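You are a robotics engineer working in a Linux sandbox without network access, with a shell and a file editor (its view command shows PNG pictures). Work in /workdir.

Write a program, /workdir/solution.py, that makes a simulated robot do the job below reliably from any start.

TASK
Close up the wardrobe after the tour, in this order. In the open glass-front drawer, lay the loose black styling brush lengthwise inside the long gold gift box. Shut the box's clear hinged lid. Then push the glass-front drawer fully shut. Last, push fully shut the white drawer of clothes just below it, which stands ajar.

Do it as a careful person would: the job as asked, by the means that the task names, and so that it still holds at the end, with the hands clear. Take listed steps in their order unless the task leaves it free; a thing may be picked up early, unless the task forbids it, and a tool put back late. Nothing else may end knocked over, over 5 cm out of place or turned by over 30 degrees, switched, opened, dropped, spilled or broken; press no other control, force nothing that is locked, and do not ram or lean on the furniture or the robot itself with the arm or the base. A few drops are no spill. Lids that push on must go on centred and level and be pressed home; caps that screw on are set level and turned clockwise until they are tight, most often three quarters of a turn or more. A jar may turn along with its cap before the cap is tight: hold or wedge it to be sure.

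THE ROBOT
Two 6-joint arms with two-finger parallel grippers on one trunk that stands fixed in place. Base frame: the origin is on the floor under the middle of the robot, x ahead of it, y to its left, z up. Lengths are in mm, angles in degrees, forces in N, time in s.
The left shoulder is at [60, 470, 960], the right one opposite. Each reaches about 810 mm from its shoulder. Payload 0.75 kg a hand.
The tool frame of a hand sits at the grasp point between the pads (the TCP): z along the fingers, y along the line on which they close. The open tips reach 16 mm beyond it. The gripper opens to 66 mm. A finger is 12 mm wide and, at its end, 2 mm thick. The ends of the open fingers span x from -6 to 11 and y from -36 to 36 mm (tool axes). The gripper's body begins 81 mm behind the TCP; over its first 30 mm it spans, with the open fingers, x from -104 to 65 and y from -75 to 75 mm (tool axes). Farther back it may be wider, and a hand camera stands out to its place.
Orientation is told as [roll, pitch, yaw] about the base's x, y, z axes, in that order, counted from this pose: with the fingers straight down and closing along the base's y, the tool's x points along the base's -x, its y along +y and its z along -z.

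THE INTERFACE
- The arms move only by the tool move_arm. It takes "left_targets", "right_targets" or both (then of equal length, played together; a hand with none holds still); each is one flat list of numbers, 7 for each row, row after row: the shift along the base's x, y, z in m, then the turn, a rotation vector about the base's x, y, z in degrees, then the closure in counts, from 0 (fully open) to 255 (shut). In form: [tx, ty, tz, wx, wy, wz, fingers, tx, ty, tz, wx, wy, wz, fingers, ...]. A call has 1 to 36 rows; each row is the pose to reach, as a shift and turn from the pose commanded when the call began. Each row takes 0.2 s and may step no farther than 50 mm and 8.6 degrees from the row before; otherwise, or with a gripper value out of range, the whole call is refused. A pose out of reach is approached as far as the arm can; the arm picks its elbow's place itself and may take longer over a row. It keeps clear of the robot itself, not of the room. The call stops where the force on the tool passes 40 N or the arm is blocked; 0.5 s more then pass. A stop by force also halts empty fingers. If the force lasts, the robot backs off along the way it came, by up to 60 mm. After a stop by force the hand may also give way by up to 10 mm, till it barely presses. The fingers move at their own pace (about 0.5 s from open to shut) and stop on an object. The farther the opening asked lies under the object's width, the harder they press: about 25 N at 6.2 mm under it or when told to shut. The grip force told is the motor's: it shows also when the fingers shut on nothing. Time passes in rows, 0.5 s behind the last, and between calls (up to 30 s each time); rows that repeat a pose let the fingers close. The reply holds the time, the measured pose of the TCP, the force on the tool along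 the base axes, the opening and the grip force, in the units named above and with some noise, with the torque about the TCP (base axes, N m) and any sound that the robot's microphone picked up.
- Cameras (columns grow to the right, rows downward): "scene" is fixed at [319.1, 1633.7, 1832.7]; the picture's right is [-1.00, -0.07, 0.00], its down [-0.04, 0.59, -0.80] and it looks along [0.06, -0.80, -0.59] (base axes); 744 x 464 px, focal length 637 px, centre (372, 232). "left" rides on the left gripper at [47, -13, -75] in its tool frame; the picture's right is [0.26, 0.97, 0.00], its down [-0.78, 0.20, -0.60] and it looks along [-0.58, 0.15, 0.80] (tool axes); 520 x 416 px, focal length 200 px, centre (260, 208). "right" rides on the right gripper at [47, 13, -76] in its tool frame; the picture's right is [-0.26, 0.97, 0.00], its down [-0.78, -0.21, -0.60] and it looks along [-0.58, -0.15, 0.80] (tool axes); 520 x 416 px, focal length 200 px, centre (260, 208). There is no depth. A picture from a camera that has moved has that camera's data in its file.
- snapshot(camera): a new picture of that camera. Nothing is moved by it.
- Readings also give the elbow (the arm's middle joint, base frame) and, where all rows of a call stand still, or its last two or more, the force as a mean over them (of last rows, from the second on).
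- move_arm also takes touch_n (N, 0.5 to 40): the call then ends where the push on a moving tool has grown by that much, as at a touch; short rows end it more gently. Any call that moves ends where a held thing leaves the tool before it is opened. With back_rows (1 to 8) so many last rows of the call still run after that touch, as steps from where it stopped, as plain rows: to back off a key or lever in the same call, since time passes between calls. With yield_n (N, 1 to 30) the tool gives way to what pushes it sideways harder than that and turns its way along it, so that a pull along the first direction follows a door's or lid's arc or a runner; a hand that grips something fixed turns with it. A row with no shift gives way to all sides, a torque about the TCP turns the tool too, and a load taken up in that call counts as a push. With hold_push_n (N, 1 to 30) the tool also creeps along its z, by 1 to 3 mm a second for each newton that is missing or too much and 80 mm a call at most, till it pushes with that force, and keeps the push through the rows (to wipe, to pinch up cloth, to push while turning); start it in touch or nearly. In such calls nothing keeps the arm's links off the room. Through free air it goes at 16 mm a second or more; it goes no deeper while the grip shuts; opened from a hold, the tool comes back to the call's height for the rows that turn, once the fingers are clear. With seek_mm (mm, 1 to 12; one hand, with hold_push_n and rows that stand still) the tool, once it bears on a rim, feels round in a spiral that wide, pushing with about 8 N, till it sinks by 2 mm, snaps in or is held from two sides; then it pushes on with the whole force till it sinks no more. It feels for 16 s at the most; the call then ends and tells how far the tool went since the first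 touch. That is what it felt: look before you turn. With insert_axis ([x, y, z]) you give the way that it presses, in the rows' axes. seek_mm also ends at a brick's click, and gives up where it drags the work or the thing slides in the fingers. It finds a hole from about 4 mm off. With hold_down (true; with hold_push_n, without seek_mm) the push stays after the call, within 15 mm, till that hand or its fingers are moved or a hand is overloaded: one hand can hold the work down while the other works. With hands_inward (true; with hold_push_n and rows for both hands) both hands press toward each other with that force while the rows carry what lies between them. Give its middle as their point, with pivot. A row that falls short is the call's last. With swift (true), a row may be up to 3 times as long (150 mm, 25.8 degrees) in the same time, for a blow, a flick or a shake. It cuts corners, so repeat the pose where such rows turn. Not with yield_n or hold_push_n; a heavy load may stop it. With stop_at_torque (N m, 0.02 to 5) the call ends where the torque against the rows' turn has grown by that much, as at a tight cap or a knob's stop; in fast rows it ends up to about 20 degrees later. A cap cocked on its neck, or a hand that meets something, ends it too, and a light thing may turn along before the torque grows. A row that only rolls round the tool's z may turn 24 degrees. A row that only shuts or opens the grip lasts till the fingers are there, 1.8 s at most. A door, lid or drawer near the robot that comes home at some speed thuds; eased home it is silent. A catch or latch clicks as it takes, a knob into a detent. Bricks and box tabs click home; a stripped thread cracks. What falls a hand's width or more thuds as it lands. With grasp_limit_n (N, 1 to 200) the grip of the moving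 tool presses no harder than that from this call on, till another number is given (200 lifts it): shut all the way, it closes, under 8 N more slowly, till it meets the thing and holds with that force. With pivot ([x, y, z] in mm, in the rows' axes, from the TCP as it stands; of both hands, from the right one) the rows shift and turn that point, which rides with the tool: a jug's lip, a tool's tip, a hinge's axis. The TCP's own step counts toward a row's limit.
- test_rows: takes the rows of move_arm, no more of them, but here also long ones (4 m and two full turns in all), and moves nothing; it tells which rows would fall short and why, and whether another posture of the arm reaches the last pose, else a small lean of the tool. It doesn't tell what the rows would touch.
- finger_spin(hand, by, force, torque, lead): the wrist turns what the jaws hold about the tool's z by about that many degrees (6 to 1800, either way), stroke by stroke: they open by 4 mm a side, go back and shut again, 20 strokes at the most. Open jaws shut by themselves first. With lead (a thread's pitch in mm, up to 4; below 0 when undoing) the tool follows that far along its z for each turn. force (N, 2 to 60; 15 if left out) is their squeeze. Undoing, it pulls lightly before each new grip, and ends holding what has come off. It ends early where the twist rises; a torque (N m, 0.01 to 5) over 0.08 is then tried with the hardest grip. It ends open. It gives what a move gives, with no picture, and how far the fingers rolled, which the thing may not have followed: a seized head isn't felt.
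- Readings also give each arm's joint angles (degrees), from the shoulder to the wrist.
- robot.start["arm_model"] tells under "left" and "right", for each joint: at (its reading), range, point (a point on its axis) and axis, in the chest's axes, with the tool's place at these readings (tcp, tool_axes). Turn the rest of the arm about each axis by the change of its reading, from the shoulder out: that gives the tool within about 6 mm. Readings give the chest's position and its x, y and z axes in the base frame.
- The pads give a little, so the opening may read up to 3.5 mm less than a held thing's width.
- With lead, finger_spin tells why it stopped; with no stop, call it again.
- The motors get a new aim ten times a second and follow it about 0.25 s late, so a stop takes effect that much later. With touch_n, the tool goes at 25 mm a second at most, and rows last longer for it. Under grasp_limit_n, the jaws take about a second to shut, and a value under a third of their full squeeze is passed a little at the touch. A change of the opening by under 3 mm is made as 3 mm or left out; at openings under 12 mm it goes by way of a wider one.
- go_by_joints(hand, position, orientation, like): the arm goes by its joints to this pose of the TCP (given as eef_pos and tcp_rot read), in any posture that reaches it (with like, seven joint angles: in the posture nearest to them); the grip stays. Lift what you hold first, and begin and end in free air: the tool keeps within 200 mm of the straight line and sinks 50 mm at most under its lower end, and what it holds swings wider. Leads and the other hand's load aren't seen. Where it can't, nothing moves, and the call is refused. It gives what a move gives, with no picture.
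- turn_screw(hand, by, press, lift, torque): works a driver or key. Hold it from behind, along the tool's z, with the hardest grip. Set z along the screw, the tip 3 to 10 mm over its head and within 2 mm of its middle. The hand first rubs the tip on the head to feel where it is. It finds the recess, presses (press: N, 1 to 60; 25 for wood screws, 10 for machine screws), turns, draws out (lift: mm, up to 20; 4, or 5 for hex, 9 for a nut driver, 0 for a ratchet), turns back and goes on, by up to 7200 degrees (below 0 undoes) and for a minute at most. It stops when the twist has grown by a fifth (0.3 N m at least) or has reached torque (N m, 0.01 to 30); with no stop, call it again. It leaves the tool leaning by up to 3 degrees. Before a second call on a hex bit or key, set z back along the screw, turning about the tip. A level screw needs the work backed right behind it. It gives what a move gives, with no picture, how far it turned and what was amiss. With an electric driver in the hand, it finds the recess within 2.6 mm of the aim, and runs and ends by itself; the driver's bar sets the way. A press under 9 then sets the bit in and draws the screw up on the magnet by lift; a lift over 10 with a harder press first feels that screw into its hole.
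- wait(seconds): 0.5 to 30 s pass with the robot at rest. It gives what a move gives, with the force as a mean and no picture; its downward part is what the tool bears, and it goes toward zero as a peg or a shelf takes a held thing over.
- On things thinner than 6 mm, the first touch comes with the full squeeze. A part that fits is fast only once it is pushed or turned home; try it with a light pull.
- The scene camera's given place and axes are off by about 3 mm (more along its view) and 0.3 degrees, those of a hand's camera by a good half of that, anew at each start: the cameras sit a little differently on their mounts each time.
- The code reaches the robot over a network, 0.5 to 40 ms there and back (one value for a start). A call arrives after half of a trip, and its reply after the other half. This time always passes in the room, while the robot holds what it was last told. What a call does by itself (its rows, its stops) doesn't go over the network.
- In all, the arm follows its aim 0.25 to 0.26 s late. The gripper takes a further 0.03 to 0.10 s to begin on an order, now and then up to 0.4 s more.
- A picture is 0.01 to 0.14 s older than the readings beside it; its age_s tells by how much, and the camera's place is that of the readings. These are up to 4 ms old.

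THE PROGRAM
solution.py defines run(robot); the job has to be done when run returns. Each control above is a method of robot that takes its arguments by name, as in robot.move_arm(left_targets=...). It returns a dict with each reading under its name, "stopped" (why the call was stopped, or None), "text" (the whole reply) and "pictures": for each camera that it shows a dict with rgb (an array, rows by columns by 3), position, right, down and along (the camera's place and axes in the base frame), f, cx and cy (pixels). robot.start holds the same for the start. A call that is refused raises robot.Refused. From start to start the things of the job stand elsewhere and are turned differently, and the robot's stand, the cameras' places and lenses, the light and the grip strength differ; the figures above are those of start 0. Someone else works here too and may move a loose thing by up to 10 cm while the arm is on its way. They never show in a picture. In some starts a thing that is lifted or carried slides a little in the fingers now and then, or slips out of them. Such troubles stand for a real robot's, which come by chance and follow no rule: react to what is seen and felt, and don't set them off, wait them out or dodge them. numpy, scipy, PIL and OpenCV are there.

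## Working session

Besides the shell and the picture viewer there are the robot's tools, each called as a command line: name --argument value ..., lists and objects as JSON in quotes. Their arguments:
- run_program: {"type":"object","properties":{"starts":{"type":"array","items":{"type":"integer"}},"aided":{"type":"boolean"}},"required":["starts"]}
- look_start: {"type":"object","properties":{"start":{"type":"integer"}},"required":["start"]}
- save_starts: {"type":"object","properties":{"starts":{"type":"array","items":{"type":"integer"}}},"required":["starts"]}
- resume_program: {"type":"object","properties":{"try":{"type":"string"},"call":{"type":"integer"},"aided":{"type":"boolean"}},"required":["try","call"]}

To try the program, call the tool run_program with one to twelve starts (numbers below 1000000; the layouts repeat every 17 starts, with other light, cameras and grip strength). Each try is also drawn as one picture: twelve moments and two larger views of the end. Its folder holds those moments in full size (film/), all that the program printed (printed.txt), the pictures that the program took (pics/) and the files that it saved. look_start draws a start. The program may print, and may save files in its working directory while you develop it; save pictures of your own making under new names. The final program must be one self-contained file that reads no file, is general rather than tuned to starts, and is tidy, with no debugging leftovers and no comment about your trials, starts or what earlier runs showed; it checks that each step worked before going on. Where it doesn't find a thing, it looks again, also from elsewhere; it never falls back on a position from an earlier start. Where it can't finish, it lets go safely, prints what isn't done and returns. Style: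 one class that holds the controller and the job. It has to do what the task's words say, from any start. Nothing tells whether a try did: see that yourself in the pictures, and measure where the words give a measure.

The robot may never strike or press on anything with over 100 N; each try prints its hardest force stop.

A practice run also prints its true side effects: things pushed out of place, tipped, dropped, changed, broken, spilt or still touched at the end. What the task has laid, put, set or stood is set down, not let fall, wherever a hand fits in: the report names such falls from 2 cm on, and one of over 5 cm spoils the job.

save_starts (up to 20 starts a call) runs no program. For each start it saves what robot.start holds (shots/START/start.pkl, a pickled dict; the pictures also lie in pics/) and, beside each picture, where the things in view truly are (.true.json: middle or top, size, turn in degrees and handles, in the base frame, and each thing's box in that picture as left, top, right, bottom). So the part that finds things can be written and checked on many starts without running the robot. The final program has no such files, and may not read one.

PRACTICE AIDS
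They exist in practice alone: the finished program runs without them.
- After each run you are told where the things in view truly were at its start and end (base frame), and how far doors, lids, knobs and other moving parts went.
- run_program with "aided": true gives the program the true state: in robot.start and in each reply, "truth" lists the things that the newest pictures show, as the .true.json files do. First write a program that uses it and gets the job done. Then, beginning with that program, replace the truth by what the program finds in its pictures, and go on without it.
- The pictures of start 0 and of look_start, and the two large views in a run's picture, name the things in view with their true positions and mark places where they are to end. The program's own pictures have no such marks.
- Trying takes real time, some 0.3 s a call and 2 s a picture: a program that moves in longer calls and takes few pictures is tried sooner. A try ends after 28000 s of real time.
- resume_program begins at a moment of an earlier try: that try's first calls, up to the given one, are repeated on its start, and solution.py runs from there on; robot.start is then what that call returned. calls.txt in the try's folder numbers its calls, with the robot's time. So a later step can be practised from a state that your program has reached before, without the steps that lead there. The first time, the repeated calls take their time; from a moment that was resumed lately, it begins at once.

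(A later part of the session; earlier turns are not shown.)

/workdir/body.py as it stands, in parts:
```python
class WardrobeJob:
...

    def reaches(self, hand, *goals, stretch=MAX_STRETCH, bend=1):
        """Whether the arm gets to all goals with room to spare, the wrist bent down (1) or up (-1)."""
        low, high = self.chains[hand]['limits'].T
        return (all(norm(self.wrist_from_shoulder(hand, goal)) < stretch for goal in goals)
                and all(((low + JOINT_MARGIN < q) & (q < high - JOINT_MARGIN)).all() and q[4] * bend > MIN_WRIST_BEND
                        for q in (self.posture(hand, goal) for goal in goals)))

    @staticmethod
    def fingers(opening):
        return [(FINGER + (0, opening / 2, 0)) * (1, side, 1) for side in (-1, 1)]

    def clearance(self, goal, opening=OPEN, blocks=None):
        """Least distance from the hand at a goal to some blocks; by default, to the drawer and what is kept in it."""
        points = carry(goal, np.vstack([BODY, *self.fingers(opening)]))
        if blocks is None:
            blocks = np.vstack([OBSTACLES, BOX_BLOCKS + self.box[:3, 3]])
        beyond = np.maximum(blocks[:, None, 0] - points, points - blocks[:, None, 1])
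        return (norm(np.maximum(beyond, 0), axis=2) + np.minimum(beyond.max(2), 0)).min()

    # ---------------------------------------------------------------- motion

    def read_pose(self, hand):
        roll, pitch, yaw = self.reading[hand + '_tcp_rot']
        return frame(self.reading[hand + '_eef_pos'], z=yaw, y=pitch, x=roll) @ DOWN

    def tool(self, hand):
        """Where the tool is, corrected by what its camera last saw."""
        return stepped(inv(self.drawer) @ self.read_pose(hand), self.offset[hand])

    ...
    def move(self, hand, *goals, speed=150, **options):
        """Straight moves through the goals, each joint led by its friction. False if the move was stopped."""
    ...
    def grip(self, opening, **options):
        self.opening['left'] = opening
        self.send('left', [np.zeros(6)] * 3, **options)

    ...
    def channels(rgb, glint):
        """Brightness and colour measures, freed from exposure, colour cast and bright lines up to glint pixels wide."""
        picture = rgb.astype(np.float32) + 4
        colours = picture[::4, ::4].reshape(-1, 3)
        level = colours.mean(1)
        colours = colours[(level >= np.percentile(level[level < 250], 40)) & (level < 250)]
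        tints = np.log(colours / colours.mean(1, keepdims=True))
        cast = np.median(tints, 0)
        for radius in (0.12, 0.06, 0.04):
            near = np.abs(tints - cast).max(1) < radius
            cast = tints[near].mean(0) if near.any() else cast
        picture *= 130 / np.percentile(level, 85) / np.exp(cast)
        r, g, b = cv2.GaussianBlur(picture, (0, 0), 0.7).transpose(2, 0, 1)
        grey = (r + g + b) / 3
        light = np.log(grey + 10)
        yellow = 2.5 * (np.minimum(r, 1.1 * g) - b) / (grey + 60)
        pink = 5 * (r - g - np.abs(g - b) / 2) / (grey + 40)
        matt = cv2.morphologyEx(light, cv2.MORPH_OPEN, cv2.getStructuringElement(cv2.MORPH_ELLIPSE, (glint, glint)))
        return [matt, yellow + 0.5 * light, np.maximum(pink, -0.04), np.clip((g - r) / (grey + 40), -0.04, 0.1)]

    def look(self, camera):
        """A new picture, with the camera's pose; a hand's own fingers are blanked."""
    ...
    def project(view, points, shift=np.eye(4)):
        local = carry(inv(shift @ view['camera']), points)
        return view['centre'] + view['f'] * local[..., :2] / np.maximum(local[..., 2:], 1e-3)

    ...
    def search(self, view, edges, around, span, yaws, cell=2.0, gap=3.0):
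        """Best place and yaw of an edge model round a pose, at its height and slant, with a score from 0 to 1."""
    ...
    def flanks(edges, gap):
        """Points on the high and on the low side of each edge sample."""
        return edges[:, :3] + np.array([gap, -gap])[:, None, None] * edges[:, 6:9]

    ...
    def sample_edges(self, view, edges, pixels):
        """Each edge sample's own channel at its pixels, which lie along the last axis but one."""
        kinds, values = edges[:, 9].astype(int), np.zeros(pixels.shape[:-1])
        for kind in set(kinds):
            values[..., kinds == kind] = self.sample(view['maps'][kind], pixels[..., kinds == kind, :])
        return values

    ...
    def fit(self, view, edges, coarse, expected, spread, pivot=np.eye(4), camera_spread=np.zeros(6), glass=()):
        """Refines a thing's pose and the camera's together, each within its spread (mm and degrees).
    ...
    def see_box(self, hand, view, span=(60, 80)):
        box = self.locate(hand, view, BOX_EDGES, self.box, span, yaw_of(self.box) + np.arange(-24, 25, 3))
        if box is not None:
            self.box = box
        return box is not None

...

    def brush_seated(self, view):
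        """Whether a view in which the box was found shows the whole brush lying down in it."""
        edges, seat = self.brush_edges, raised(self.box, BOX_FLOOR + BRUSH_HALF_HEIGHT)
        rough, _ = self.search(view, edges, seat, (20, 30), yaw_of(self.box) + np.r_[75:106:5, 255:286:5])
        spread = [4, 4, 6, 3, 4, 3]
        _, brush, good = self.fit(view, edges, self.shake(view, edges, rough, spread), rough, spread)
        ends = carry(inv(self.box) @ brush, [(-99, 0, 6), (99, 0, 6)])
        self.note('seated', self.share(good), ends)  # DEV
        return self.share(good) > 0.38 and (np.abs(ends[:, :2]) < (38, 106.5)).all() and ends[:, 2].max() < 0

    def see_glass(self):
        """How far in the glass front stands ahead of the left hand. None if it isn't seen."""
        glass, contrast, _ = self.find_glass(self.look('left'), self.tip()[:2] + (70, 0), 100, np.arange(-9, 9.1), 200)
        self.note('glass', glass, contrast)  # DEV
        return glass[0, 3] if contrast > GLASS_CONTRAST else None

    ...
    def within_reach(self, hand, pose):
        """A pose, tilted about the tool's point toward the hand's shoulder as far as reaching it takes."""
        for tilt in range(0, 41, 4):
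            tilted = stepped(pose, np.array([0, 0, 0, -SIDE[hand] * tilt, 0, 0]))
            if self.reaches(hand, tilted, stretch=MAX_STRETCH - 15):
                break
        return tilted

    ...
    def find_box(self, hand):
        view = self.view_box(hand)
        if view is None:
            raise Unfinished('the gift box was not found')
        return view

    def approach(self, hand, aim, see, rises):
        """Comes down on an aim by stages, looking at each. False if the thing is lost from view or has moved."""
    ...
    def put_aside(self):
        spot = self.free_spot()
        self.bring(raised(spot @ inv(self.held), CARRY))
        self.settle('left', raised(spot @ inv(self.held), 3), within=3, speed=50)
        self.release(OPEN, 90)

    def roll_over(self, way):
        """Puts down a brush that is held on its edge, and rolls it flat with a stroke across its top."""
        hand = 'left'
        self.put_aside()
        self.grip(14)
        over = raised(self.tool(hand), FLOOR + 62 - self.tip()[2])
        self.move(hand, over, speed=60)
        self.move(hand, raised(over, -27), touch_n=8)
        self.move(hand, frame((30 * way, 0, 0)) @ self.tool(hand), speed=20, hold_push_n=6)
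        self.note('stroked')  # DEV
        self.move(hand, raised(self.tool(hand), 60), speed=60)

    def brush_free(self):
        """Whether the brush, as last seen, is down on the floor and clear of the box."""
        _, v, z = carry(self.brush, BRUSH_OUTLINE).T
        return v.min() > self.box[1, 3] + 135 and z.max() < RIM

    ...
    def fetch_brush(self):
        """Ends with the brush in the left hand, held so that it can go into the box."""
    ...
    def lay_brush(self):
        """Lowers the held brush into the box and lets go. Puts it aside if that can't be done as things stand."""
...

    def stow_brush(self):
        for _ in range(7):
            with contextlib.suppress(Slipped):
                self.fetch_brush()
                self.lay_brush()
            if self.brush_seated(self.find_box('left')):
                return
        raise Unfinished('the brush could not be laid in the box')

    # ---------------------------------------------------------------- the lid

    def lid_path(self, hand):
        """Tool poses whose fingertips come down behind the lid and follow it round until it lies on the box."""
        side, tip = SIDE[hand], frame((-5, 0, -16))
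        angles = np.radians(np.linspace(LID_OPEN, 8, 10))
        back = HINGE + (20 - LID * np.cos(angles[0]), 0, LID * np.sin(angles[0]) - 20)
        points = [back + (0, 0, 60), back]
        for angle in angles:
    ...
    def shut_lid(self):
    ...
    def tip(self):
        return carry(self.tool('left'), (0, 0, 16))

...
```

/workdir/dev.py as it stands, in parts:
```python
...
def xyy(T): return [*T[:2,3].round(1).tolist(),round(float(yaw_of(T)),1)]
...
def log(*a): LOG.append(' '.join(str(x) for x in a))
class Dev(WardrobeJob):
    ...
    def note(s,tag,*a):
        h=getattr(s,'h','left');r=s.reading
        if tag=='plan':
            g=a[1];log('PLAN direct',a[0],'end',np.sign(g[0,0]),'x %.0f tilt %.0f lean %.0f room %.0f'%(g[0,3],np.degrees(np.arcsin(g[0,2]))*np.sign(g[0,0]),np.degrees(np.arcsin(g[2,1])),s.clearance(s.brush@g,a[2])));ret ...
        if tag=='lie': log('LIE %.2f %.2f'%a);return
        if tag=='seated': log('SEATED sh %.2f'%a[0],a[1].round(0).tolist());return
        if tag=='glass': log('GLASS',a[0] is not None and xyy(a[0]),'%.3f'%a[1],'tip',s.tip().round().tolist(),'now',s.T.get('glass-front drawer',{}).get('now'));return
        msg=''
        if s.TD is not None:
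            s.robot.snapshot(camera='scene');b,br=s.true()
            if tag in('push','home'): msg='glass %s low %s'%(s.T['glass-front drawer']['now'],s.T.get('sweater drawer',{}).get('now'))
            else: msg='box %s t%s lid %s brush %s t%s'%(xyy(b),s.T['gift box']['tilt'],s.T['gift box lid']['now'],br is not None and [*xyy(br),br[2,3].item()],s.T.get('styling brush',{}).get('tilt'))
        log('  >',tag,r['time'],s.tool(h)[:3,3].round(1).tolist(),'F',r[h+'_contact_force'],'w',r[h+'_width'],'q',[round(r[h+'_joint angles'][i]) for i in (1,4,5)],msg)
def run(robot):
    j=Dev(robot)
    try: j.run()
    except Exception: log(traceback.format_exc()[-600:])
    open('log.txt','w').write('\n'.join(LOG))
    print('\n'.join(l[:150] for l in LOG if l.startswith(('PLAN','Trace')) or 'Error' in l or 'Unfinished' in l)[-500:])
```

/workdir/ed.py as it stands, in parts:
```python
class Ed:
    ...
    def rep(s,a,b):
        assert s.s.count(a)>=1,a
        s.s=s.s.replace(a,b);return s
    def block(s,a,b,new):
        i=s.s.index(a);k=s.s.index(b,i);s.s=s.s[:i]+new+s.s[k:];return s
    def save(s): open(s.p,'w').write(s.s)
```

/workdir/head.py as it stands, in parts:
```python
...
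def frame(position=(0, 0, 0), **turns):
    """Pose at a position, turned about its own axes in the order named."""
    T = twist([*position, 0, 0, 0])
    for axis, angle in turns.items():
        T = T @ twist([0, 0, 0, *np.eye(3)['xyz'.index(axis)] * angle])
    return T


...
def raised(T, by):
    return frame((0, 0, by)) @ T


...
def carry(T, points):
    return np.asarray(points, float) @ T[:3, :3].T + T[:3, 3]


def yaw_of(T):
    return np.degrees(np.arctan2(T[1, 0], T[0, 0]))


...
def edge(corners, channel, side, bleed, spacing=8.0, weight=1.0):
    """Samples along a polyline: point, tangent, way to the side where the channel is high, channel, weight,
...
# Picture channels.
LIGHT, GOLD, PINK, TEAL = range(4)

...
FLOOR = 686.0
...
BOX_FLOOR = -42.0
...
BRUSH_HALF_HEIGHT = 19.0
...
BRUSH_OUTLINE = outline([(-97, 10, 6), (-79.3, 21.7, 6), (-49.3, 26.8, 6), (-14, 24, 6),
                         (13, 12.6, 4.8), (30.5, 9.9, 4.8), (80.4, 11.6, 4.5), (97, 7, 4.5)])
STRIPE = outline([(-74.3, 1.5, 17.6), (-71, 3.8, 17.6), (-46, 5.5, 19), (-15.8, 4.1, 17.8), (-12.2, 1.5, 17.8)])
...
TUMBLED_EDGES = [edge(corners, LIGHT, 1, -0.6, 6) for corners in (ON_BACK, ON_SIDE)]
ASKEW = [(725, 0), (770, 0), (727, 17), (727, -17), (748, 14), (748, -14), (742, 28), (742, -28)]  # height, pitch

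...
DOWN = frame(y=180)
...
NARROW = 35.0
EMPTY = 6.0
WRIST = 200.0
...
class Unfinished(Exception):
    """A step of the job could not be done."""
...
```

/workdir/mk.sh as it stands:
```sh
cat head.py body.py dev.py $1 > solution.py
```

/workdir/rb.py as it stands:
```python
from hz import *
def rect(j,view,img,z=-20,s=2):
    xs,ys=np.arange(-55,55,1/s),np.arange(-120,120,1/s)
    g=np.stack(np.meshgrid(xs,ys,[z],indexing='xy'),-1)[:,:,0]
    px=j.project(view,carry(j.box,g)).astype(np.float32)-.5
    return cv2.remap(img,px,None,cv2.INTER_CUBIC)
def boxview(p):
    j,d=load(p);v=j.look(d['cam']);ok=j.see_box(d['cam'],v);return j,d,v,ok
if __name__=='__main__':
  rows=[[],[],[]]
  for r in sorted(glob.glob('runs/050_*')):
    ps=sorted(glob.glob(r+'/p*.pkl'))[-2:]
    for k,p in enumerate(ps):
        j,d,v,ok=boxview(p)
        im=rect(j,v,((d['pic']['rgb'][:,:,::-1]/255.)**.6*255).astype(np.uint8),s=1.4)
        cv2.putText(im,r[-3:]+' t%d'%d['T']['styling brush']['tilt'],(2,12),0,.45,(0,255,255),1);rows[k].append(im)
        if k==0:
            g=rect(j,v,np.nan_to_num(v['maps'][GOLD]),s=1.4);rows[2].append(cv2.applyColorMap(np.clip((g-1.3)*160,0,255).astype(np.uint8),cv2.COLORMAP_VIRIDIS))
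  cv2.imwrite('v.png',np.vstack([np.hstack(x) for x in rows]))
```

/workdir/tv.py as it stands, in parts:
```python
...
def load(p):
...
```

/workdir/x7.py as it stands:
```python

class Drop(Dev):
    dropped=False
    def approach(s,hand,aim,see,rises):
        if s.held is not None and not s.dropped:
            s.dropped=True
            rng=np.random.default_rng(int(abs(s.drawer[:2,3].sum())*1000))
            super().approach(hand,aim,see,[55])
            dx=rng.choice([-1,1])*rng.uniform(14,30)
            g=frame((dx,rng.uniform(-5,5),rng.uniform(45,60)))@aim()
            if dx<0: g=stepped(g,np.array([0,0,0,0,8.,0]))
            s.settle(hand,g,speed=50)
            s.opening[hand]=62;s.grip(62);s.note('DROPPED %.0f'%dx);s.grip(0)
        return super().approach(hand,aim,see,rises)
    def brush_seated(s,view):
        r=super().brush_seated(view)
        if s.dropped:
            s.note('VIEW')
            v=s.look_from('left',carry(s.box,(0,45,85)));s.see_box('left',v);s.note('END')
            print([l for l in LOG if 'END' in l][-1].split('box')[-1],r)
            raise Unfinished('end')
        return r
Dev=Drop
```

View /workdir/v.png

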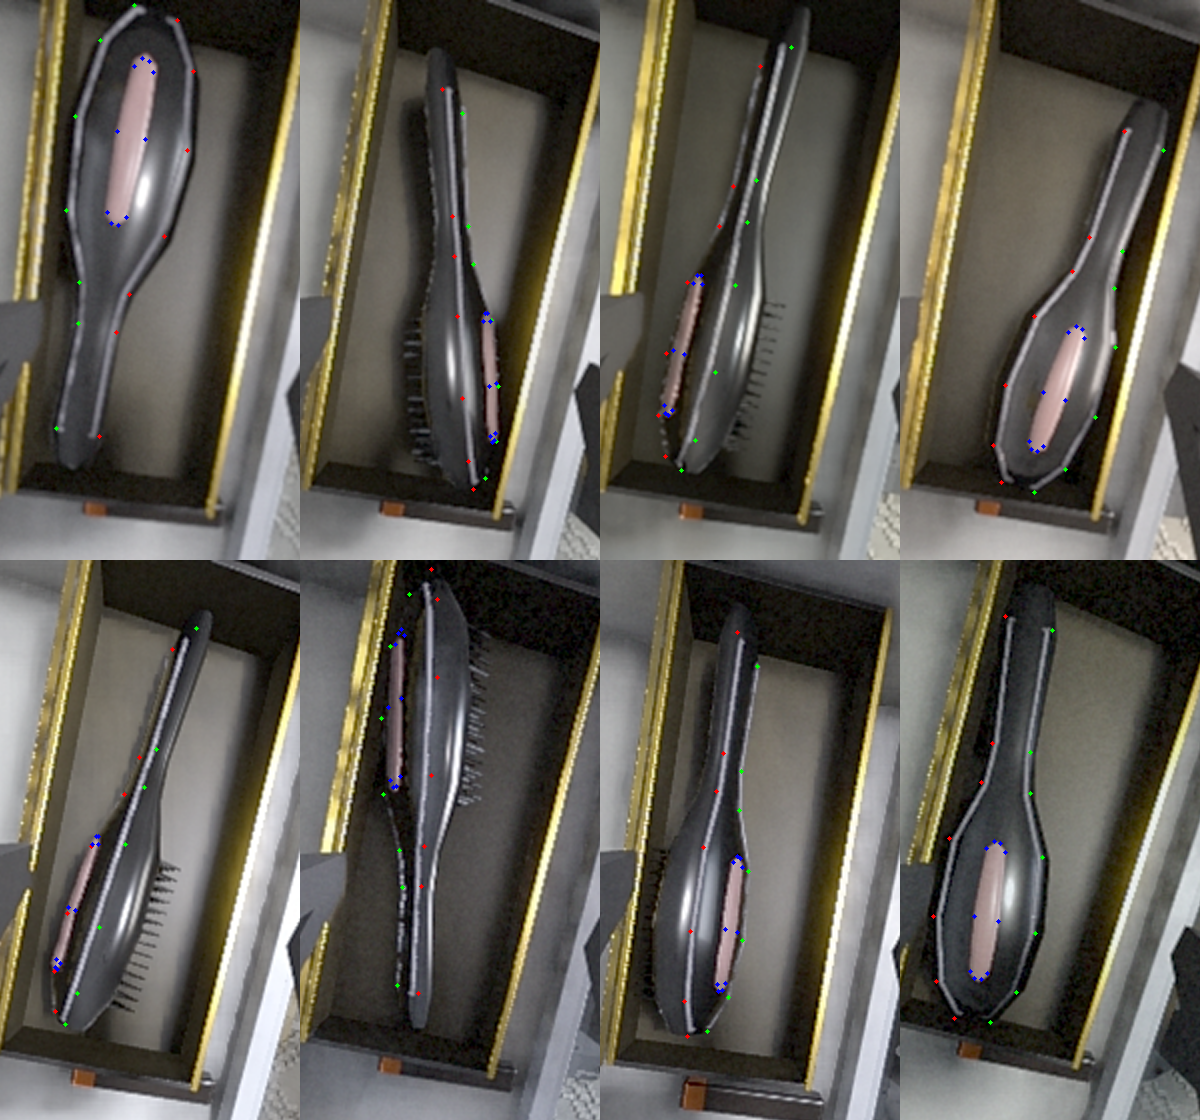

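```bash
cd /workdir; cat ed.py; python - <<'E'
from ed import Ed
e=Ed('head.py')
e.rep("LIGHT, GOLD, PINK, TEAL = range(4)","LIGHT, GOLD, PINK, TEAL, SILVER = range(5)")
e.rep("ASKEW = [(725","TRIM = np.array([(-94, 9, 9.5), (-79.3, 18.6, 13), (-49.3, 23.3, 14.6), (-14, 20.9, 13.7),\n                 (13, 11, 8.8), (30.5, 8.6, 8), (80.4, 9.6, 8.2)])\nROLLS = [0, 180, 60, -60, 110, -110]\nASKEW = [(725")
e.save()
e=Ed('body.py')
e.rep("""        return [matt, yellow + 0.5 * light, np.maximum(pink, -0.04), np.clip((g - r) / (grey + 40), -0.04, 0.1)]
""","""        teal = np.clip((g - r) / (grey + 40), -0.04, 0.1)
        silver = cv2.dilate(np.maximum(light - matt - 2 * cv2.dilate(np.maximum(yellow, 0), None), 0), None)
        return [matt, yellow + 0.5 * light, np.maximum(pink, -0.04), teal, silver]
""")
e.rep("""    def brush_seated(self, view):""",'''    @staticmethod
    def rolled_edges(roll):
        """What shows from above of the brush rolled about its length: outline, silver trim lines and stripe."""
        turn = frame(x=roll)
        slimmer = np.hypot(turn[1, 1], turn[1, 2] / 2)
        parts = [edge(BRUSH_OUTLINE * (1, slimmer, 0) + carry(turn, (0, 0, 6)), LIGHT, 1, 0, 6)]
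        for side, flank in itertools.product((1, -1), repeat=2):
            if carry(turn, (0, side, 1))[2] > 0:
                parts.append(edge(carry(turn, TRIM * (1, side, 1)) + (0, 2.5 * flank, 0), SILVER, flank, 0))
        if turn[2, 2] > 0:
            parts.append(edge(carry(turn, STRIPE), PINK, -1, 0, 4))
        return np.vstack(parts)

    def brush_seated(self, view):''')
e.save()
E
cat > cl.py <<'E'
from rb import *
from multiprocessing import Pool
def one(p):
  try:
    d=L(p)
    if d['cam']!='left' or d['caller'] not in('look_from','view_box') or d['TD'] is None or 'styling brush' not in d['T']: return
    j,d=load(p)
    if abs(j.tool('left')[1,3]-j.box[1,3]-40)>45: return
    j,d,v,ok=boxview(p)
    if not ok: return
    t=time.time()
    seat=raised(j.box,BOX_FLOOR+BRUSH_HALF_HEIGHT);res=[]
    for roll in ROLLS:
        e=j.rolled_edges(roll)
        P,sc=j.search(v,e,raised(seat,5*(roll%180!=0)),(24,16),yaw_of(j.box)+np.r_[70:111:2,250:291:2],cell=1.5,gap=2.5)
        res.append((sc,len(e),xyy(inv(j.box)@P)))
    B=inv(d['box'])@d['brush']
    return dict(p=p,name=d['name'],true=xyy(B),z=B[2,3]+748,tilt=d['T']['styling brush']['tilt'],res=res,t=time.time()-t)
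  except Exception as ex: return None
if __name__=='__main__':
    import os
    ps=[r['p'] for r in L('cl.pkl')] if os.path.exists('cl.pkl') else []
    for a in sys.argv[1:]: ps+=sorted(glob.glob('runs/%s/p*.pkl'%a))
    R=[r for r in Pool().map(one,sorted(set(ps)),8) if r];pickle.dump(R,open('cl.pkl','wb'));print(len(R),np.mean([r['t'] for r in R]))
E
nproc; time OMP_NUM_THREADS=1 python cl.py '0[345]*'
cat > cs.py <<'E'
import pickle,numpy as np
R=pickle.load(open('cl.pkl','rb'));np.set_printoptions(precision=2,suppress=True,linewidth=200)
G={}
for r in R:
    x,y,a=r['true'];k='out' if abs(y)>215 else 'part' if abs(y)>22 or r['z']>738 else 'flat' if r['tilt']<8 else 'other'
    G.setdefault(k,[]).append(r)
for k,v in G.items():
    S=np.array([[q[0] for q in r['res']] for r in v]);print(k,len(v),'\n min',S.min(0),'\n p10',np.percentile(S,10,axis=0),'\n max',S.max(0))
print([q[1] for q in R[0]['res']])
for r in G['other']+sorted(G['flat'],key=lambda r:r['res'][0][0]-max(q[0] for q in r['res'][2:]))[:5]+sorted(G['part'],key=lambda r:-max(q[0] for q in r['res']))[:8]:
    s=np.array([q[0] for q in r['res']]);print(r['name'],r['true'],r['z'],r['tilt'],s,r['res'][s.argmax()][2])
E
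python cs.py
```

```text
class Ed:
    def __init__(s,p): s.p=p;s.s=open(p).read()
    def rep(s,a,b):
        assert s.s.count(a)>=1,a
        s.s=s.s.replace(a,b);return s
    def block(s,a,b,new):
        i=s.s.index(a);k=s.s.index(b,i);s.s=s.s[:i]+new+s.s[k:];return s
    def save(s): open(s.p,'w').write(s.s)
2
152 0.529798161042364
out 89 
 min [0.06 0.09 0.1  0.09 0.09 0.08] 
 p10 [0.07 0.11 0.13 0.14 0.1  0.1 ] 
 max [0.12 0.19 0.22 0.23 0.19 0.21]
other 19 
 min [0.18 0.28 0.18 0.18 0.25 0.22] 
 p10 [0.19 0.35 0.3  0.27 0.28 0.27] 
 max [0.29 0.64 0.52 0.56 0.48 0.51]
flat 32 
 min [0.26 0.26 0.22 0.23 0.21 0.24] 
 p10 [0.32 0.27 0.27 0.26 0.25 0.26] 
 max [0.54 0.44 0.44 0.41 0.45 0.44]
part 12 
 min [0.06 0.12 0.13 0.11 0.09 0.09] 
 p10 [0.06 0.14 0.13 0.13 0.09 0.12] 
 max [0.36 0.34 0.25 0.27 0.27 0.27]
[195, 73, 148, 148, 113, 113]
032_36_014 [2.1, 0.8, -92.0] 730.0 58 [0.28 0.42 0.39 0.56 0.48 0.34] [1.5, 3.0, -92.0]
049_1001_019 [-18.7, -7.4, -85.0] 734.0 112 [0.21 0.59 0.33 0.29 0.32 0.34] [-19.5, -2.8, -84.0]
049_1001_020 [-18.7, -7.4, -85.0] 734.0 112 [0.23 0.57 0.35 0.29 0.31 0.33] [-21.1, -4.2, -84.0]
049_1001_025 [-18.7, -7.4, -85.0] 732.0 112 [0.21 0.57 0.32 0.31 0.33 0.36] [-19.5, -3.0, -84.0]
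049_1001_030 [-18.7, -7.4, -85.0] 732.0 112 [0.21 0.55 0.34 0.32 0.32 0.35] [-22.5, 15.0, -84.0]
049_1001_035 [-18.7, -7.4, -85.0] 732.0 112 [0.21 0.56 0.33 0.3  0.31 0.36] [-21.0, 9.0, -82.0]
049_1001_038 [-18.7, -7.4, -85.0] 731.0 113 [0.2  0.58 0.36 0.3  0.36 0.34] [-21.0, -1.3, -84.0]
050_301_049 [-4.4, -6.8, -84.0] 722.0 174 [0.18 0.36 0.18 0.21 0.25 0.22] [-13.5, -1.1, -76.0]
050_301_050 [-4.4, -6.8, -84.0] 722.0 174 [0.18 0.38 0.21 0.18 0.29 0.24] [-14.8, 3.8, -76.0]
050_303_022 [-2.9, 5.1, -74.0] 730.0 58 [0.23 0.46 0.45 0.3  0.32 0.36] [3.0, -1.5, -78.0]
050_303_023 [-2.9, 5.1, -74.0] 730.0 58 [0.24 0.44 0.41 0.29 0.38 0.35] [1.5, -1.5, -78.0]
050_304_014 [3.9, -1.3, -94.0] 730.0 58 [0.26 0.39 0.34 0.48 0.44 0.36] [3.0, -1.5, -94.0]
050_304_015 [3.9, -1.3, -94.0] 730.0 58 [0.23 0.43 0.39 0.48 0.44 0.42] [4.5, 1.5, -94.0]
050_306_013 [4.4, -4.6, -96.0] 728.0 67 [0.28 0.44 0.52 0.53 0.39 0.51] [6.0, -4.5, -96.0]
050_306_014 [4.4, -4.6, -96.0] 728.0 67 [0.24 0.55 0.51 0.53 0.35 0.49] [7.4, 7.6, -94.0]
050_307_016 [10.8, -3.0, 100.0] 730.0 58 [0.21 0.32 0.46 0.33 0.27 0.28] [10.5, -3.0, 100.0]
050_307_017 [10.8, -3.0, 100.0] 730.0 58 [0.23 0.28 0.46 0.3  0.32 0.28] [10.5, 0.1, 100.0]
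050_308_020 [18.6, -5.0, -89.0] 730.0 58 [0.26 0.64 0.46 0.3  0.34 0.34] [21.0, -0.5, -90.0]
050_308_021 [18.6, -5.0, -89.0] 730.0 58 [0.29 0.56 0.49 0.33 0.33 0.38] [19.5, -0.6, -90.0]
050_305_018 [-20.1, 7.9, -98.0] 725.0 0 [0.26 0.35 0.38 0.31 0.4  0.44] [10.7, 5.7, 82.0]
050_305_019 [-20.1, 7.9, -98.0] 725.0 0 [0.29 0.33 0.34 0.29 0.42 0.44] [9.0, -0.2, 82.0]
039_25_019 [-0.9, 3.0, -89.0] 725.0 0 [0.36 0.35 0.4  0.31 0.43 0.32] [20.5, 15.7, -92.0]
043_207_045 [3.0, -0.2, 89.0] 725.0 0 [0.36 0.26 0.33 0.3  0.21 0.42] [6.0, -1.6, 90.0]
043_206_025 [-5.1, -0.6, -92.0] 725.0 0 [0.33 0.28 0.29 0.23 0.37 0.37] [-3.0, -4.5, -92.0]
039_25_003 [16.0, 27.5, -89.0] 740.0 20 [0.36 0.29 0.25 0.24 0.24 0.26] [16.1, 15.4, -88.0]
038_25_015 [16.0, 27.5, -89.0] 740.0 20 [0.32 0.34 0.25 0.25 0.27 0.27] [22.3, 15.3, -92.0]
038_8_028 [7.7, 76.8, 95.0] 744.0 14 [0.3  0.24 0.2  0.27 0.27 0.17] [13.6, -5.7, -86.0]
040_8_002 [7.7, 76.8, 95.0] 744.0 14 [0.29 0.25 0.19 0.26 0.27 0.17] [15.2, -7.1, -84.0]
041_8_002 [7.7, 76.8, 95.0] 744.0 14 [0.29 0.25 0.19 0.26 0.27 0.17] [15.2, -10.1, -86.0]
038_3_032 [5.0, 143.9, -101.0] 736.0 23 [0.09 0.16 0.23 0.18 0.19 0.15] [-24.2, 13.1, -96.0]
038_3_045 [4.4, 212.0, -92.0] 706.0 1 [0.1  0.15 0.22 0.19 0.18 0.17] [-24.3, 14.6, -96.0]
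038_3_019 [9.4, 154.8, -94.0] 733.0 21 [0.1  0.17 0.22 0.19 0.16 0.16] [-24.2, 14.7, -96.0]
real	0m51.249s
user	1m37.431s
sys	0m2.779s
```

```bash
cd /workdir; cat > rm.py <<'E'
from rb import *
rows=[[],[],[],[]]
for n in sys.argv[1:]:
    a,b,c=n.split('_');j,d,v,ok=boxview('runs/%s_start%s/p%s.pkl'%(a,b,c));m=[np.nan_to_num(x) for x in v['maps']]
    im=rect(j,v,((d['pic']['rgb'][:,:,::-1]/255.)**.6*255).astype(np.uint8),s=1.2);cv2.putText(im,n[4:],(2,12),0,.45,(0,255,255),1);rows[0].append(im)
    pic=cv2.GaussianBlur(d['pic']['rgb'].astype(np.float32)+4,(0,0),1.2);w=np.log(pic[...,0]+pic[...,1])-np.log(2*pic[...,2]);w-=np.median(w)
    for k,g in enumerate([(m[LIGHT]-2.8)*130,m[SILVER]*400,(w+.15)*500]):
        rows[k+1].append(cv2.applyColorMap(np.clip(rect(j,v,g,s=1.2),0,255).astype(np.uint8),cv2.COLORMAP_VIRIDIS))
cv2.imwrite('v.png',np.vstack([np.hstack(x) for x in rows]))
E
python rm.py 049_1001_019 050_301_049 050_303_022 050_306_013 050_307_016 050_308_020 050_305_018 039_25_019 043_207_045 039_25_003 038_8_028 038_3_045
```

```text
(no output)
```

View /workdir/v.png

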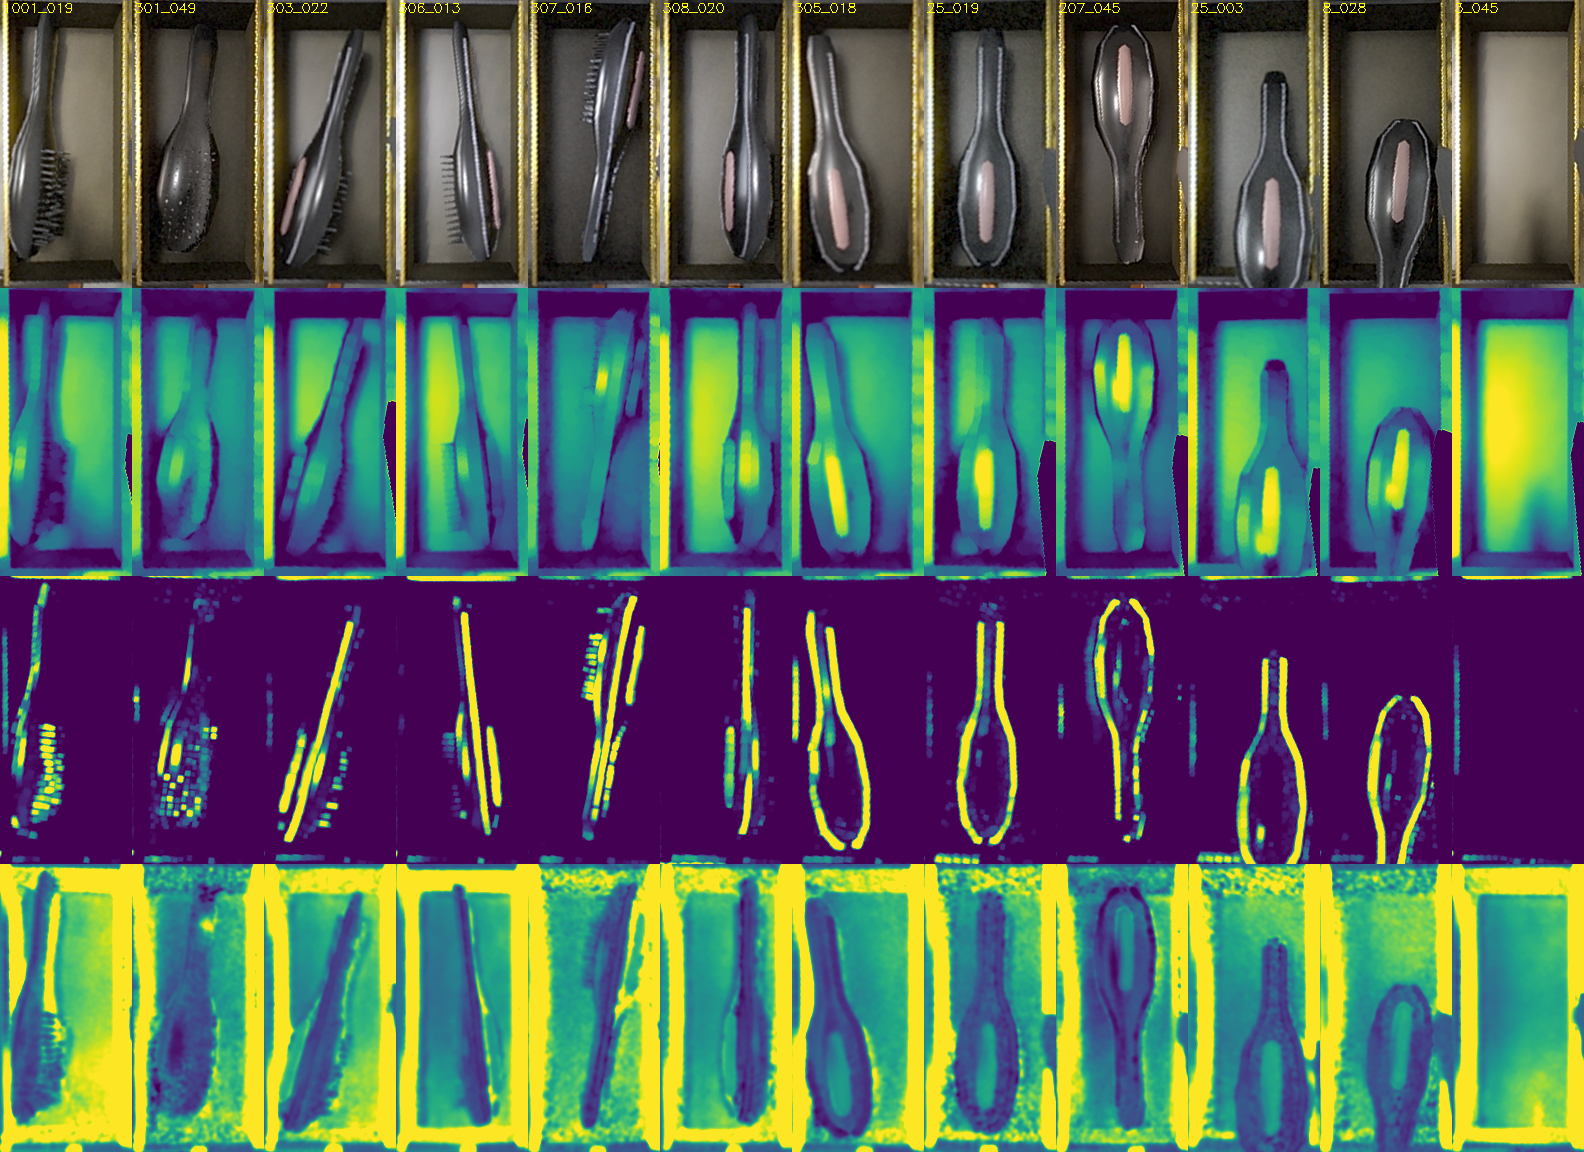

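```bash
cd /workdir; python - <<'E'
from ed import Ed
Ed('head.py').rep("TEAL, SILVER = range(5)","TEAL, SILVER, WARM = range(6)").save()
e=Ed('body.py')
e.rep("""np.maximum(pink, -0.04), teal, silver]
""","""np.maximum(pink, -0.04), teal, silver, warm]
""")
e.rep("""        return [matt, yellow""","""        warm = np.clip(3 * np.log((r + g) / (2 * b)), -0.3, 0.6)
        return [matt, yellow""")
e.rep("carry(turn, (0, 0, 6)), LIGHT, 1, 0, 6)]","carry(turn, (0, 0, 6)), WARM, 1, 0, 6)]")
e.save()
E
cat > db.py <<'E'
from rb import *
np.set_printoptions(precision=2)
j,d,v,ok=boxview('runs/050_start305/p018.pkl')
P=j.box@inv(d['box'])@d['brush'];e=j.rolled_edges(0)
h,l=j.sample_edges(v,e,j.project(v,carry(P,j.flanks(e,2.5))))
for k in (WARM,SILVER,PINK): m=e[:,9]==k;print(k,np.nanmean(h[m]),np.nanmean(l[m]),np.nanmean(np.clip(h-l,-.4,.6)[m]))
print(xyy(P),j.search(v,e,P,(6,6),[yaw_of(P)],cell=1.5,gap=2.5)[1])
E
python db.py
```

```text
5 0.4466974742914716 -0.10131047232625114 0.49631686918246115
4 0.7330170241607861 0.2093081757722592 0.42982509635727517
2 0.8190217596643111 0.2582321238210973 0.49615370372638984
[77.3, -329.0, -96.5] 0.7505213
```

```bash
cd /workdir; OMP_NUM_THREADS=1 python cl.py; python cs.py
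```

```text
152 0.5535119913126293
out 89 
 min [0.02 0.04 0.03 0.04 0.03 0.02] 
 p10 [0.03 0.09 0.06 0.06 0.07 0.06] 
 max [0.13 0.21 0.12 0.13 0.16 0.18]
other 19 
 min [0.17 0.33 0.17 0.13 0.23 0.16] 
 p10 [0.19 0.34 0.24 0.16 0.33 0.17] 
 max [0.31 0.56 0.6  0.56 0.59 0.51]
flat 32 
 min [0.6  0.56 0.22 0.24 0.3  0.35] 
 p10 [0.68 0.59 0.31 0.26 0.35 0.38] 
 max [0.77 0.82 0.38 0.39 0.5  0.54]
part 12 
 min [0.02 0.05 0.02 0.03 0.03 0.03] 
 p10 [0.03 0.07 0.06 0.05 0.05 0.05] 
 max [0.43 0.35 0.25 0.29 0.35 0.28]
[195, 73, 148, 148, 113, 113]
032_36_014 [2.1, 0.8, -92.0] 730.0 58 [0.26 0.4  0.35 0.52 0.42 0.45] [1.5, 1.5, -92.0]
049_1001_019 [-18.7, -7.4, -85.0] 734.0 112 [0.2  0.38 0.26 0.13 0.4  0.23] [-21.0, -4.3, -86.0]
049_1001_020 [-18.7, -7.4, -85.0] 734.0 112 [0.22 0.34 0.25 0.16 0.39 0.16] [-21.2, -14.7, -84.0]
049_1001_025 [-18.7, -7.4, -85.0] 732.0 112 [0.2  0.33 0.25 0.15 0.4  0.17] [-21.0, -12.0, -84.0]
049_1001_030 [-18.7, -7.4, -85.0] 732.0 112 [0.19 0.33 0.26 0.17 0.4  0.18] [-21.0, -12.0, -84.0]
049_1001_035 [-18.7, -7.4, -85.0] 732.0 112 [0.2  0.35 0.25 0.17 0.39 0.17] [-21.0, -12.0, -84.0]
049_1001_038 [-18.7, -7.4, -85.0] 731.0 113 [0.17 0.37 0.26 0.18 0.36 0.21] [-19.6, -11.8, -86.0]
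050_301_049 [-4.4, -6.8, -84.0] 722.0 174 [0.2  0.43 0.19 0.18 0.24 0.21] [-7.6, -2.8, -82.0]
050_301_050 [-4.4, -6.8, -84.0] 722.0 174 [0.19 0.47 0.17 0.18 0.23 0.26] [-7.7, -2.6, -82.0]
050_303_022 [-2.9, 5.1, -74.0] 730.0 58 [0.23 0.39 0.55 0.44 0.55 0.37] [1.6, 12.0, -74.0]
050_303_023 [-2.9, 5.1, -74.0] 730.0 58 [0.25 0.38 0.6  0.41 0.59 0.35] [-3.0, 6.0, -74.0]
050_304_014 [3.9, -1.3, -94.0] 730.0 58 [0.26 0.43 0.33 0.44 0.4  0.43] [4.5, 0.0, -92.0]
050_304_015 [3.9, -1.3, -94.0] 730.0 58 [0.26 0.45 0.36 0.54 0.4  0.41] [4.5, -0.0, -92.0]
050_306_013 [4.4, -4.6, -96.0] 728.0 67 [0.29 0.39 0.42 0.54 0.38 0.49] [6.0, -6.0, -96.0]
050_306_014 [4.4, -4.6, -96.0] 728.0 67 [0.26 0.41 0.44 0.56 0.39 0.51] [6.0, -4.4, -96.0]
050_307_016 [10.8, -3.0, 100.0] 730.0 58 [0.25 0.4  0.59 0.42 0.42 0.41] [10.5, -3.0, 100.0]
050_307_017 [10.8, -3.0, 100.0] 730.0 58 [0.27 0.43 0.6  0.39 0.42 0.45] [10.5, -1.4, 100.0]
050_308_020 [18.6, -5.0, -89.0] 730.0 58 [0.3  0.5  0.53 0.46 0.45 0.43] [17.9, -4.9, -90.0]
050_308_021 [18.6, -5.0, -89.0] 730.0 58 [0.31 0.56 0.58 0.48 0.46 0.5 ] [19.3, -6.6, -90.0]
038_3_055 [2.0, -1.1, -90.0] 725.0 0 [0.64 0.7  0.33 0.26 0.37 0.5 ] [1.5, 1.5, -90.0]
043_36_022 [3.2, 1.7, -91.0] 725.0 0 [0.68 0.59 0.33 0.31 0.39 0.5 ] [3.0, 3.0, -92.0]
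043_202_016 [5.1, 0.5, -91.0] 725.0 0 [0.69 0.81 0.32 0.28 0.35 0.49] [4.6, 4.4, -92.0]
037_36_025 [2.1, 0.8, -90.0] 725.0 0 [0.71 0.64 0.33 0.3  0.42 0.51] [1.5, 1.5, -90.0]
043_208_024 [-0.9, -1.1, 91.0] 725.0 0 [0.72 0.73 0.3  0.37 0.5  0.35] [0.1, -7.5, 90.0]
039_25_003 [16.0, 27.5, -89.0] 740.0 20 [0.43 0.35 0.23 0.25 0.29 0.28] [16.1, 15.4, -88.0]
040_8_002 [7.7, 76.8, 95.0] 744.0 14 [0.43 0.29 0.17 0.2  0.21 0.2 ] [15.1, -4.1, -84.0]
038_8_028 [7.7, 76.8, 95.0] 744.0 14 [0.43 0.28 0.18 0.22 0.21 0.22] [15.1, -4.2, -84.0]
041_8_002 [7.7, 76.8, 95.0] 744.0 14 [0.42 0.26 0.17 0.2  0.22 0.2 ] [15.1, -4.1, -84.0]
038_25_015 [16.0, 27.5, -89.0] 740.0 20 [0.41 0.34 0.25 0.29 0.35 0.28] [14.8, 15.2, -88.0]
038_3_032 [5.0, 143.9, -101.0] 736.0 23 [0.1  0.23 0.16 0.17 0.21 0.16] [-19.5, -1.8, -94.0]
038_3_019 [9.4, 154.8, -94.0] 733.0 21 [0.08 0.2  0.11 0.12 0.15 0.17] [-16.4, -4.7, -100.0]
038_3_045 [4.4, 212.0, -92.0] 706.0 1 [0.07 0.2  0.11 0.12 0.16 0.16] [-16.6, 5.7, 102.0]
```

```bash
cd /workdir; for r in runs/050_*; do grep -h DROPPED $r/log.txt | sed -E 's/\[[^]]*\] F.*lid//' ; done; python - <<'E'
from ed import Ed
Ed('head.py').rep("ROLLS = [0, 180, 60, -60, 110, -110]","ROLLS = [0, 180, 58, -58, 112, -112]").save()
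e=Ed('body.py')
e.block("    def brush_seated(self, view):","    def see_glass",'''    def see_in_box(self, view):
        """The brush's place in the box's frame and its roll, from a view of the box. None unless all of it is in."""
        def match(roll):
            edges, seat = self.rolled_edges(roll), raised(self.box, BOX_FLOOR + BRUSH_HALF_HEIGHT + 5 * bool(roll % 180))
            pose, score = self.search(view, edges, seat, (24, 36), yaw_of(seat) + np.r_[70:111:2, 250:291:2], 1.5, 2.5)
            return (score - 0.15) * len(edges), score, roll, edges, pose

        _, score, roll, edges, brush = max(map(match, ROLLS), key=lambda found: found[0])
        _, fitted, _ = self.fit(view, edges, brush, brush, [3, 3, 4, 3, 3, 2])
        ends = carry(inv(self.box) @ fitted, [(-97, 0, 0), (97, 0, 0)])
        self.note('seated', score, roll, xyy(inv(self.box) @ brush), ends)  # DEV
        if score > (0.3 if roll else 0.5) and np.abs(ends[:, 1]).max() < 112 and ends[:, 2].max() < -5:
            return inv(self.box) @ brush, roll
        return None

''')
e.block("    def stow_brush(self):","    # ---------------------------------------------------------------- the lid",'''    def tip_flat(self, brush, roll):
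        """Rolls down a brush that stands on its edge in the box, where it would keep the lid open."""
        hand, way = 'left', np.sign(roll * brush[0, 1])
        x, y, _ = carry(brush, (-46, np.sign(roll) * (70 - abs(roll)) / 3, 0))

        def aim():
            return self.within_reach(hand, self.box @ frame((x, y + 6, 38), y=-x / 3, x=-20, z=90) @ DOWN)

        self.opening[hand] = ASTRIDE
        if self.approach(hand, aim, lambda: self.see_box(hand, self.look(hand), (20, 10)), (60, 15)):
            self.stroke(aim(), way * max(22 - way * x, 10))

    def stow_brush(self):
        found = None
        for _ in range(10):
            if found:
                self.tip_flat(*found)
            else:
                with contextlib.suppress(Slipped):
                    self.fetch_brush()
                    self.lay_brush()
            found = self.see_in_box(self.find_box('left'))
            if found and found[1] % 180 == 0:
                return
        raise Unfinished('the brush could not be laid in the box')

''')
e.block("    def roll_over(self, way):","    def brush_free",'''    def stroke(self, over, by):
        """Comes down from a pose onto the brush's upper edge and draws that across, so that the brush rolls flat."""
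        hand = 'left'
        self.move(hand, over, speed=60)
        self.move(hand, raised(over, -27), touch_n=8)
        self.note('touched')  # DEV
        self.move(hand, frame((by, 0, 0)) @ self.tool(hand), speed=20, hold_push_n=6)
        self.note('stroked')  # DEV
        self.move(hand, raised(self.tool(hand), 60), speed=60)

    def roll_over(self, way):
        """Puts down a brush that is held on its edge, and rolls it flat."""
        self.put_aside()
        self.grip(ASTRIDE)
        self.stroke(raised(self.tool('left'), FLOOR + 62 - self.tip()[2]), 30 * way)

''')
e.save()
Ed('head.py').rep("EMPTY = 6.0","ASTRIDE = 14.0\nEMPTY = 6.0").save()
Ed('dev.py').rep("log('SEATED sh %.2f'%a[0],a[1].round(0).tolist())","log('SEATED sc %.2f roll %d'%a[:2],a[2],a[3].round(0).tolist())").save()
E
cat > cl2.py <<'E'
from rb import *
from multiprocessing import Pool
def one(r):
    j,d,v,ok=boxview(r['p']);N=[];j.note=lambda *a:N.append(a);f=j.see_in_box(v);return dict(r,f=f and f[1],n=N[-1][1:])
if __name__=='__main__':
    R=Pool().map(one,L('cl.pkl'),4);G={}
    for r in R:
        x,y,a=r['true'];k='out' if abs(y)>215 else 'part' if abs(y)>14 or r['z']>738 else 'flat' if r['tilt']<8 else 'other'
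        G.setdefault(k,[]).append(r)
    for k in('out','flat'):
        v=G[k];print(k,len(v),{r['f'] for r in v},'sc',np.round([min(r['n'][0] for r in v),max(r['n'][0] for r in v)],2).tolist(),'endz',max(r['n'][3][:,2].max() for r in v).round(1),'endy',max(abs(r['n'][3][:,1]).max() for r in v).round(1))
    for r in G['other']+G['part']:
        if len(sys.argv)<2 or r['name']>=sys.argv[1]: print(r['name'],r['true'],r['z'],r['tilt'],'->',r['f'],'%.2f'%r['n'][0],r['n'][1],r['n'][2],r['n'][3][:,1:].round().astype(int).tolist())
E
OMP_NUM_THREADS=1 python cl2.py | sed 's/\.0\b//g;s/, / /g'
```

```text
  > DROPPED 29 264.3  108.8 brush [89.8, -339.2, -82.4, 722.0] t176
  > DROPPED 19 111.3  109.3 brush [107.8, -333.3, 87.0, 725.0] t0
  > DROPPED 19 99.2  130.0 brush [93.5, -328.0, -73.6, 730.0] t58
  > DROPPED -25 64.5  130.0 brush [94.6, -336.3, -94.2, 730.0] t58
  > DROPPED -14 84.6  130.0 brush [78.3, -324.9, -95.9, 725.0] t0
  > DROPPED -15 54.0  130.0 brush [97.4, -338.3, -95.8, 728.0] t67
  > DROPPED -26 84.4  130.0 brush [103.7, -336.1, 99.8, 730.0] t58
  > DROPPED 27 89.6  130.0 brush [112.8, -346.0, -88.2, 730.0] t58
  > DROPPED 17 127.4  130.0 brush [113.4, -327.7, -83.2, 725.0] t0
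  > DROPPED 15 103.4  130.0 brush [103.7, -339.0, -93.4, 725.0] t0
out 89 {None} sc [0.05000000074505806 0.20999999344348907] endz -21.2 endy 131.3
flat 32 {0} sc [0.6000000238418579 0.7699999809265137] endz -18.6 endy 107.1
032_36_014 [2.1 0.8 -92] 730 58 -> -58 0.51 -58 [1.5 0 -92] [[96 -17] [-97 -17]]
049_1001_019 [-18.7 -7.4 -85] 734 112 -> 112 0.39 112 [-19.6 -5.8 -86] [[92 -19] [-102 -19]]
049_1001_020 [-18.7 -7.4 -85] 734 112 -> None 0.38 112 [-19.8 -19.2 -84] [[80 -17] [-114 -18]]
049_1001_025 [-18.7 -7.4 -85] 732 112 -> None 0.38 112 [-19.5 -18 -84] [[81 -16] [-112 -20]]
049_1001_030 [-18.7 -7.4 -85] 732 112 -> 112 0.37 112 [-21 -9 -84] [[86 -20] [-107 -14]]
049_1001_035 [-18.7 -7.4 -85] 732 112 -> 112 0.36 112 [-19.5 -13.5 -84] [[83 -15] [-110 -19]]
049_1001_038 [-18.7 -7.4 -85] 731 113 -> 112 0.35 112 [-19.6 -7.3 -84] [[91 -15] [-102 -17]]
050_301_049 [-4.4 -6.8 -84] 722 174 -> 180 0.43 180 [-7.6 -2.8 -82] [[93 -21] [-99 -23]]
050_301_050 [-4.4 -6.8 -84] 722 174 -> 180 0.47 180 [-7.7 -2.6 -82] [[94 -21] [-98 -20]]
050_303_022 [-2.9 5.1 -74] 730 58 -> 58 0.56 58 [-3 4.5 -74] [[98 -12] [-89 -14]]
050_303_023 [-2.9 5.1 -74] 730 58 -> 58 0.60 58 [-3 4.5 -74] [[98 -12] [-89 -13]]
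050_304_014 [3.9 -1.3 -94] 730 58 -> -58 0.43 -58 [4.5 -1.5 -92] [[95 -16] [-98 -16]]
050_304_015 [3.9 -1.3 -94] 730 58 -> -58 0.53 -58 [4.5 -0 -94] [[97 -19] [-97 -22]]
050_306_013 [4.4 -4.6 -96] 728 67 -> -58 0.52 -58 [7.5 -3 -96] [[93 -21] [-100 -22]]
050_306_014 [4.4 -4.6 -96] 728 67 -> -58 0.49 -58 [7.5 -1.4 -96] [[94 -21] [-98 -20]]
050_307_016 [10.8 -3 100] 730 58 -> 58 0.59 58 [10.5 -3 100] [[-99 -19] [92 -19]]
050_307_017 [10.8 -3 100] 730 58 -> 58 0.58 58 [10.5 0.1 100] [[-97 -21] [94 -20]]
050_308_020 [18.6 -5 -89] 730 58 -> 58 0.56 58 [17.9 -4.9 -90] [[92 -14] [-102 -18]]
050_308_021 [18.6 -5 -89] 730 58 -> 58 0.61 58 [17.8 -5.1 -90] [[93 -15] [-101 -22]]
038_25_015 [16 27.5 -89] 740 20 -> None 0.54 0 [14.7 25.7 -88] [[125 0] [-67 -24]]
038_3_019 [9.4 154.8 -94] 733 21 -> None 0.20 180 [-16.4 -4.7 -100] [[91 -22] [-101 -25]]
038_3_032 [5 143.9 -101] 736 23 -> None 0.21 112 [-15 2.8 -96] [[98 -18] [-95 -19]]
038_3_045 [4.4 212 -92] 706 1 -> None 0.20 180 [-16.6 5.7 102] [[-90 -23] [100 -24]]
038_8_021 [11.3 179.7 -87] 729 18 -> None 0.08 180 [-11.2 -33.3 -108] [[58 -24] [-126 -21]]
038_8_028 [7.7 76.8 95] 744 14 -> None 0.43 0 [15.1 -4.2 -84] [[91 -25] [-102 -26]]
039_25_003 [16 27.5 -89] 740 20 -> None 0.51 0 [15.9 25.9 -90] [[122 -5] [-71 -23]]
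040_8_002 [7.7 76.8 95] 744 14 -> None 0.43 0 [15.1 -4.1 -84] [[92 -25] [-101 -25]]
040_8_034 [11.3 214.7 -84] 705 0 -> None 0.05 180 [3.2 -10.4 -108] [[82 -23] [-102 -23]]
041_8_002 [7.7 76.8 95] 744 14 -> None 0.42 0 [15.1 -4.1 -84] [[91 -24] [-101 -27]]
043_207_030 [-4.5 182.5 -85] 729 17 -> None 0.14 180 [-15.3 -35.9 -106] [[58 -23] [-129 -24]]
043_207_035 [2.5 181.1 -89] 729 18 -> None 0.13 180 [-16.4 -34.5 -104] [[60 -23] [-128 -24]]
```

```bash
cd /workdir; python - <<'E'
from ed import Ed
e=Ed('body.py')
e.rep("""        if score > (0.3 if roll else 0.5) and np.abs(ends[:, 1]).max() < 112 and ends[:, 2].max() < -5:
""","""        inside = np.abs(ends[:, 1]).max() < 112 and ends[:, 2].max() < -10
        if score > (0.3 if roll else 0.5) and (inside or roll % 180):
""")
e.rep("None unless all of it is in.","None if it isn't in there.")
e.save()
e=Ed('x7.py')
e.block("    def brush_seated","Dev=Drop","    def shut_lid(s): s.note('END');raise Unfinished('end')\n")
e.save()
Ed('dev.py').rep("l.startswith(('PLAN','Trace'))","l.startswith(('Trace',))").save()
E
sh mk.sh x7.py
```

```text
(no output)
```

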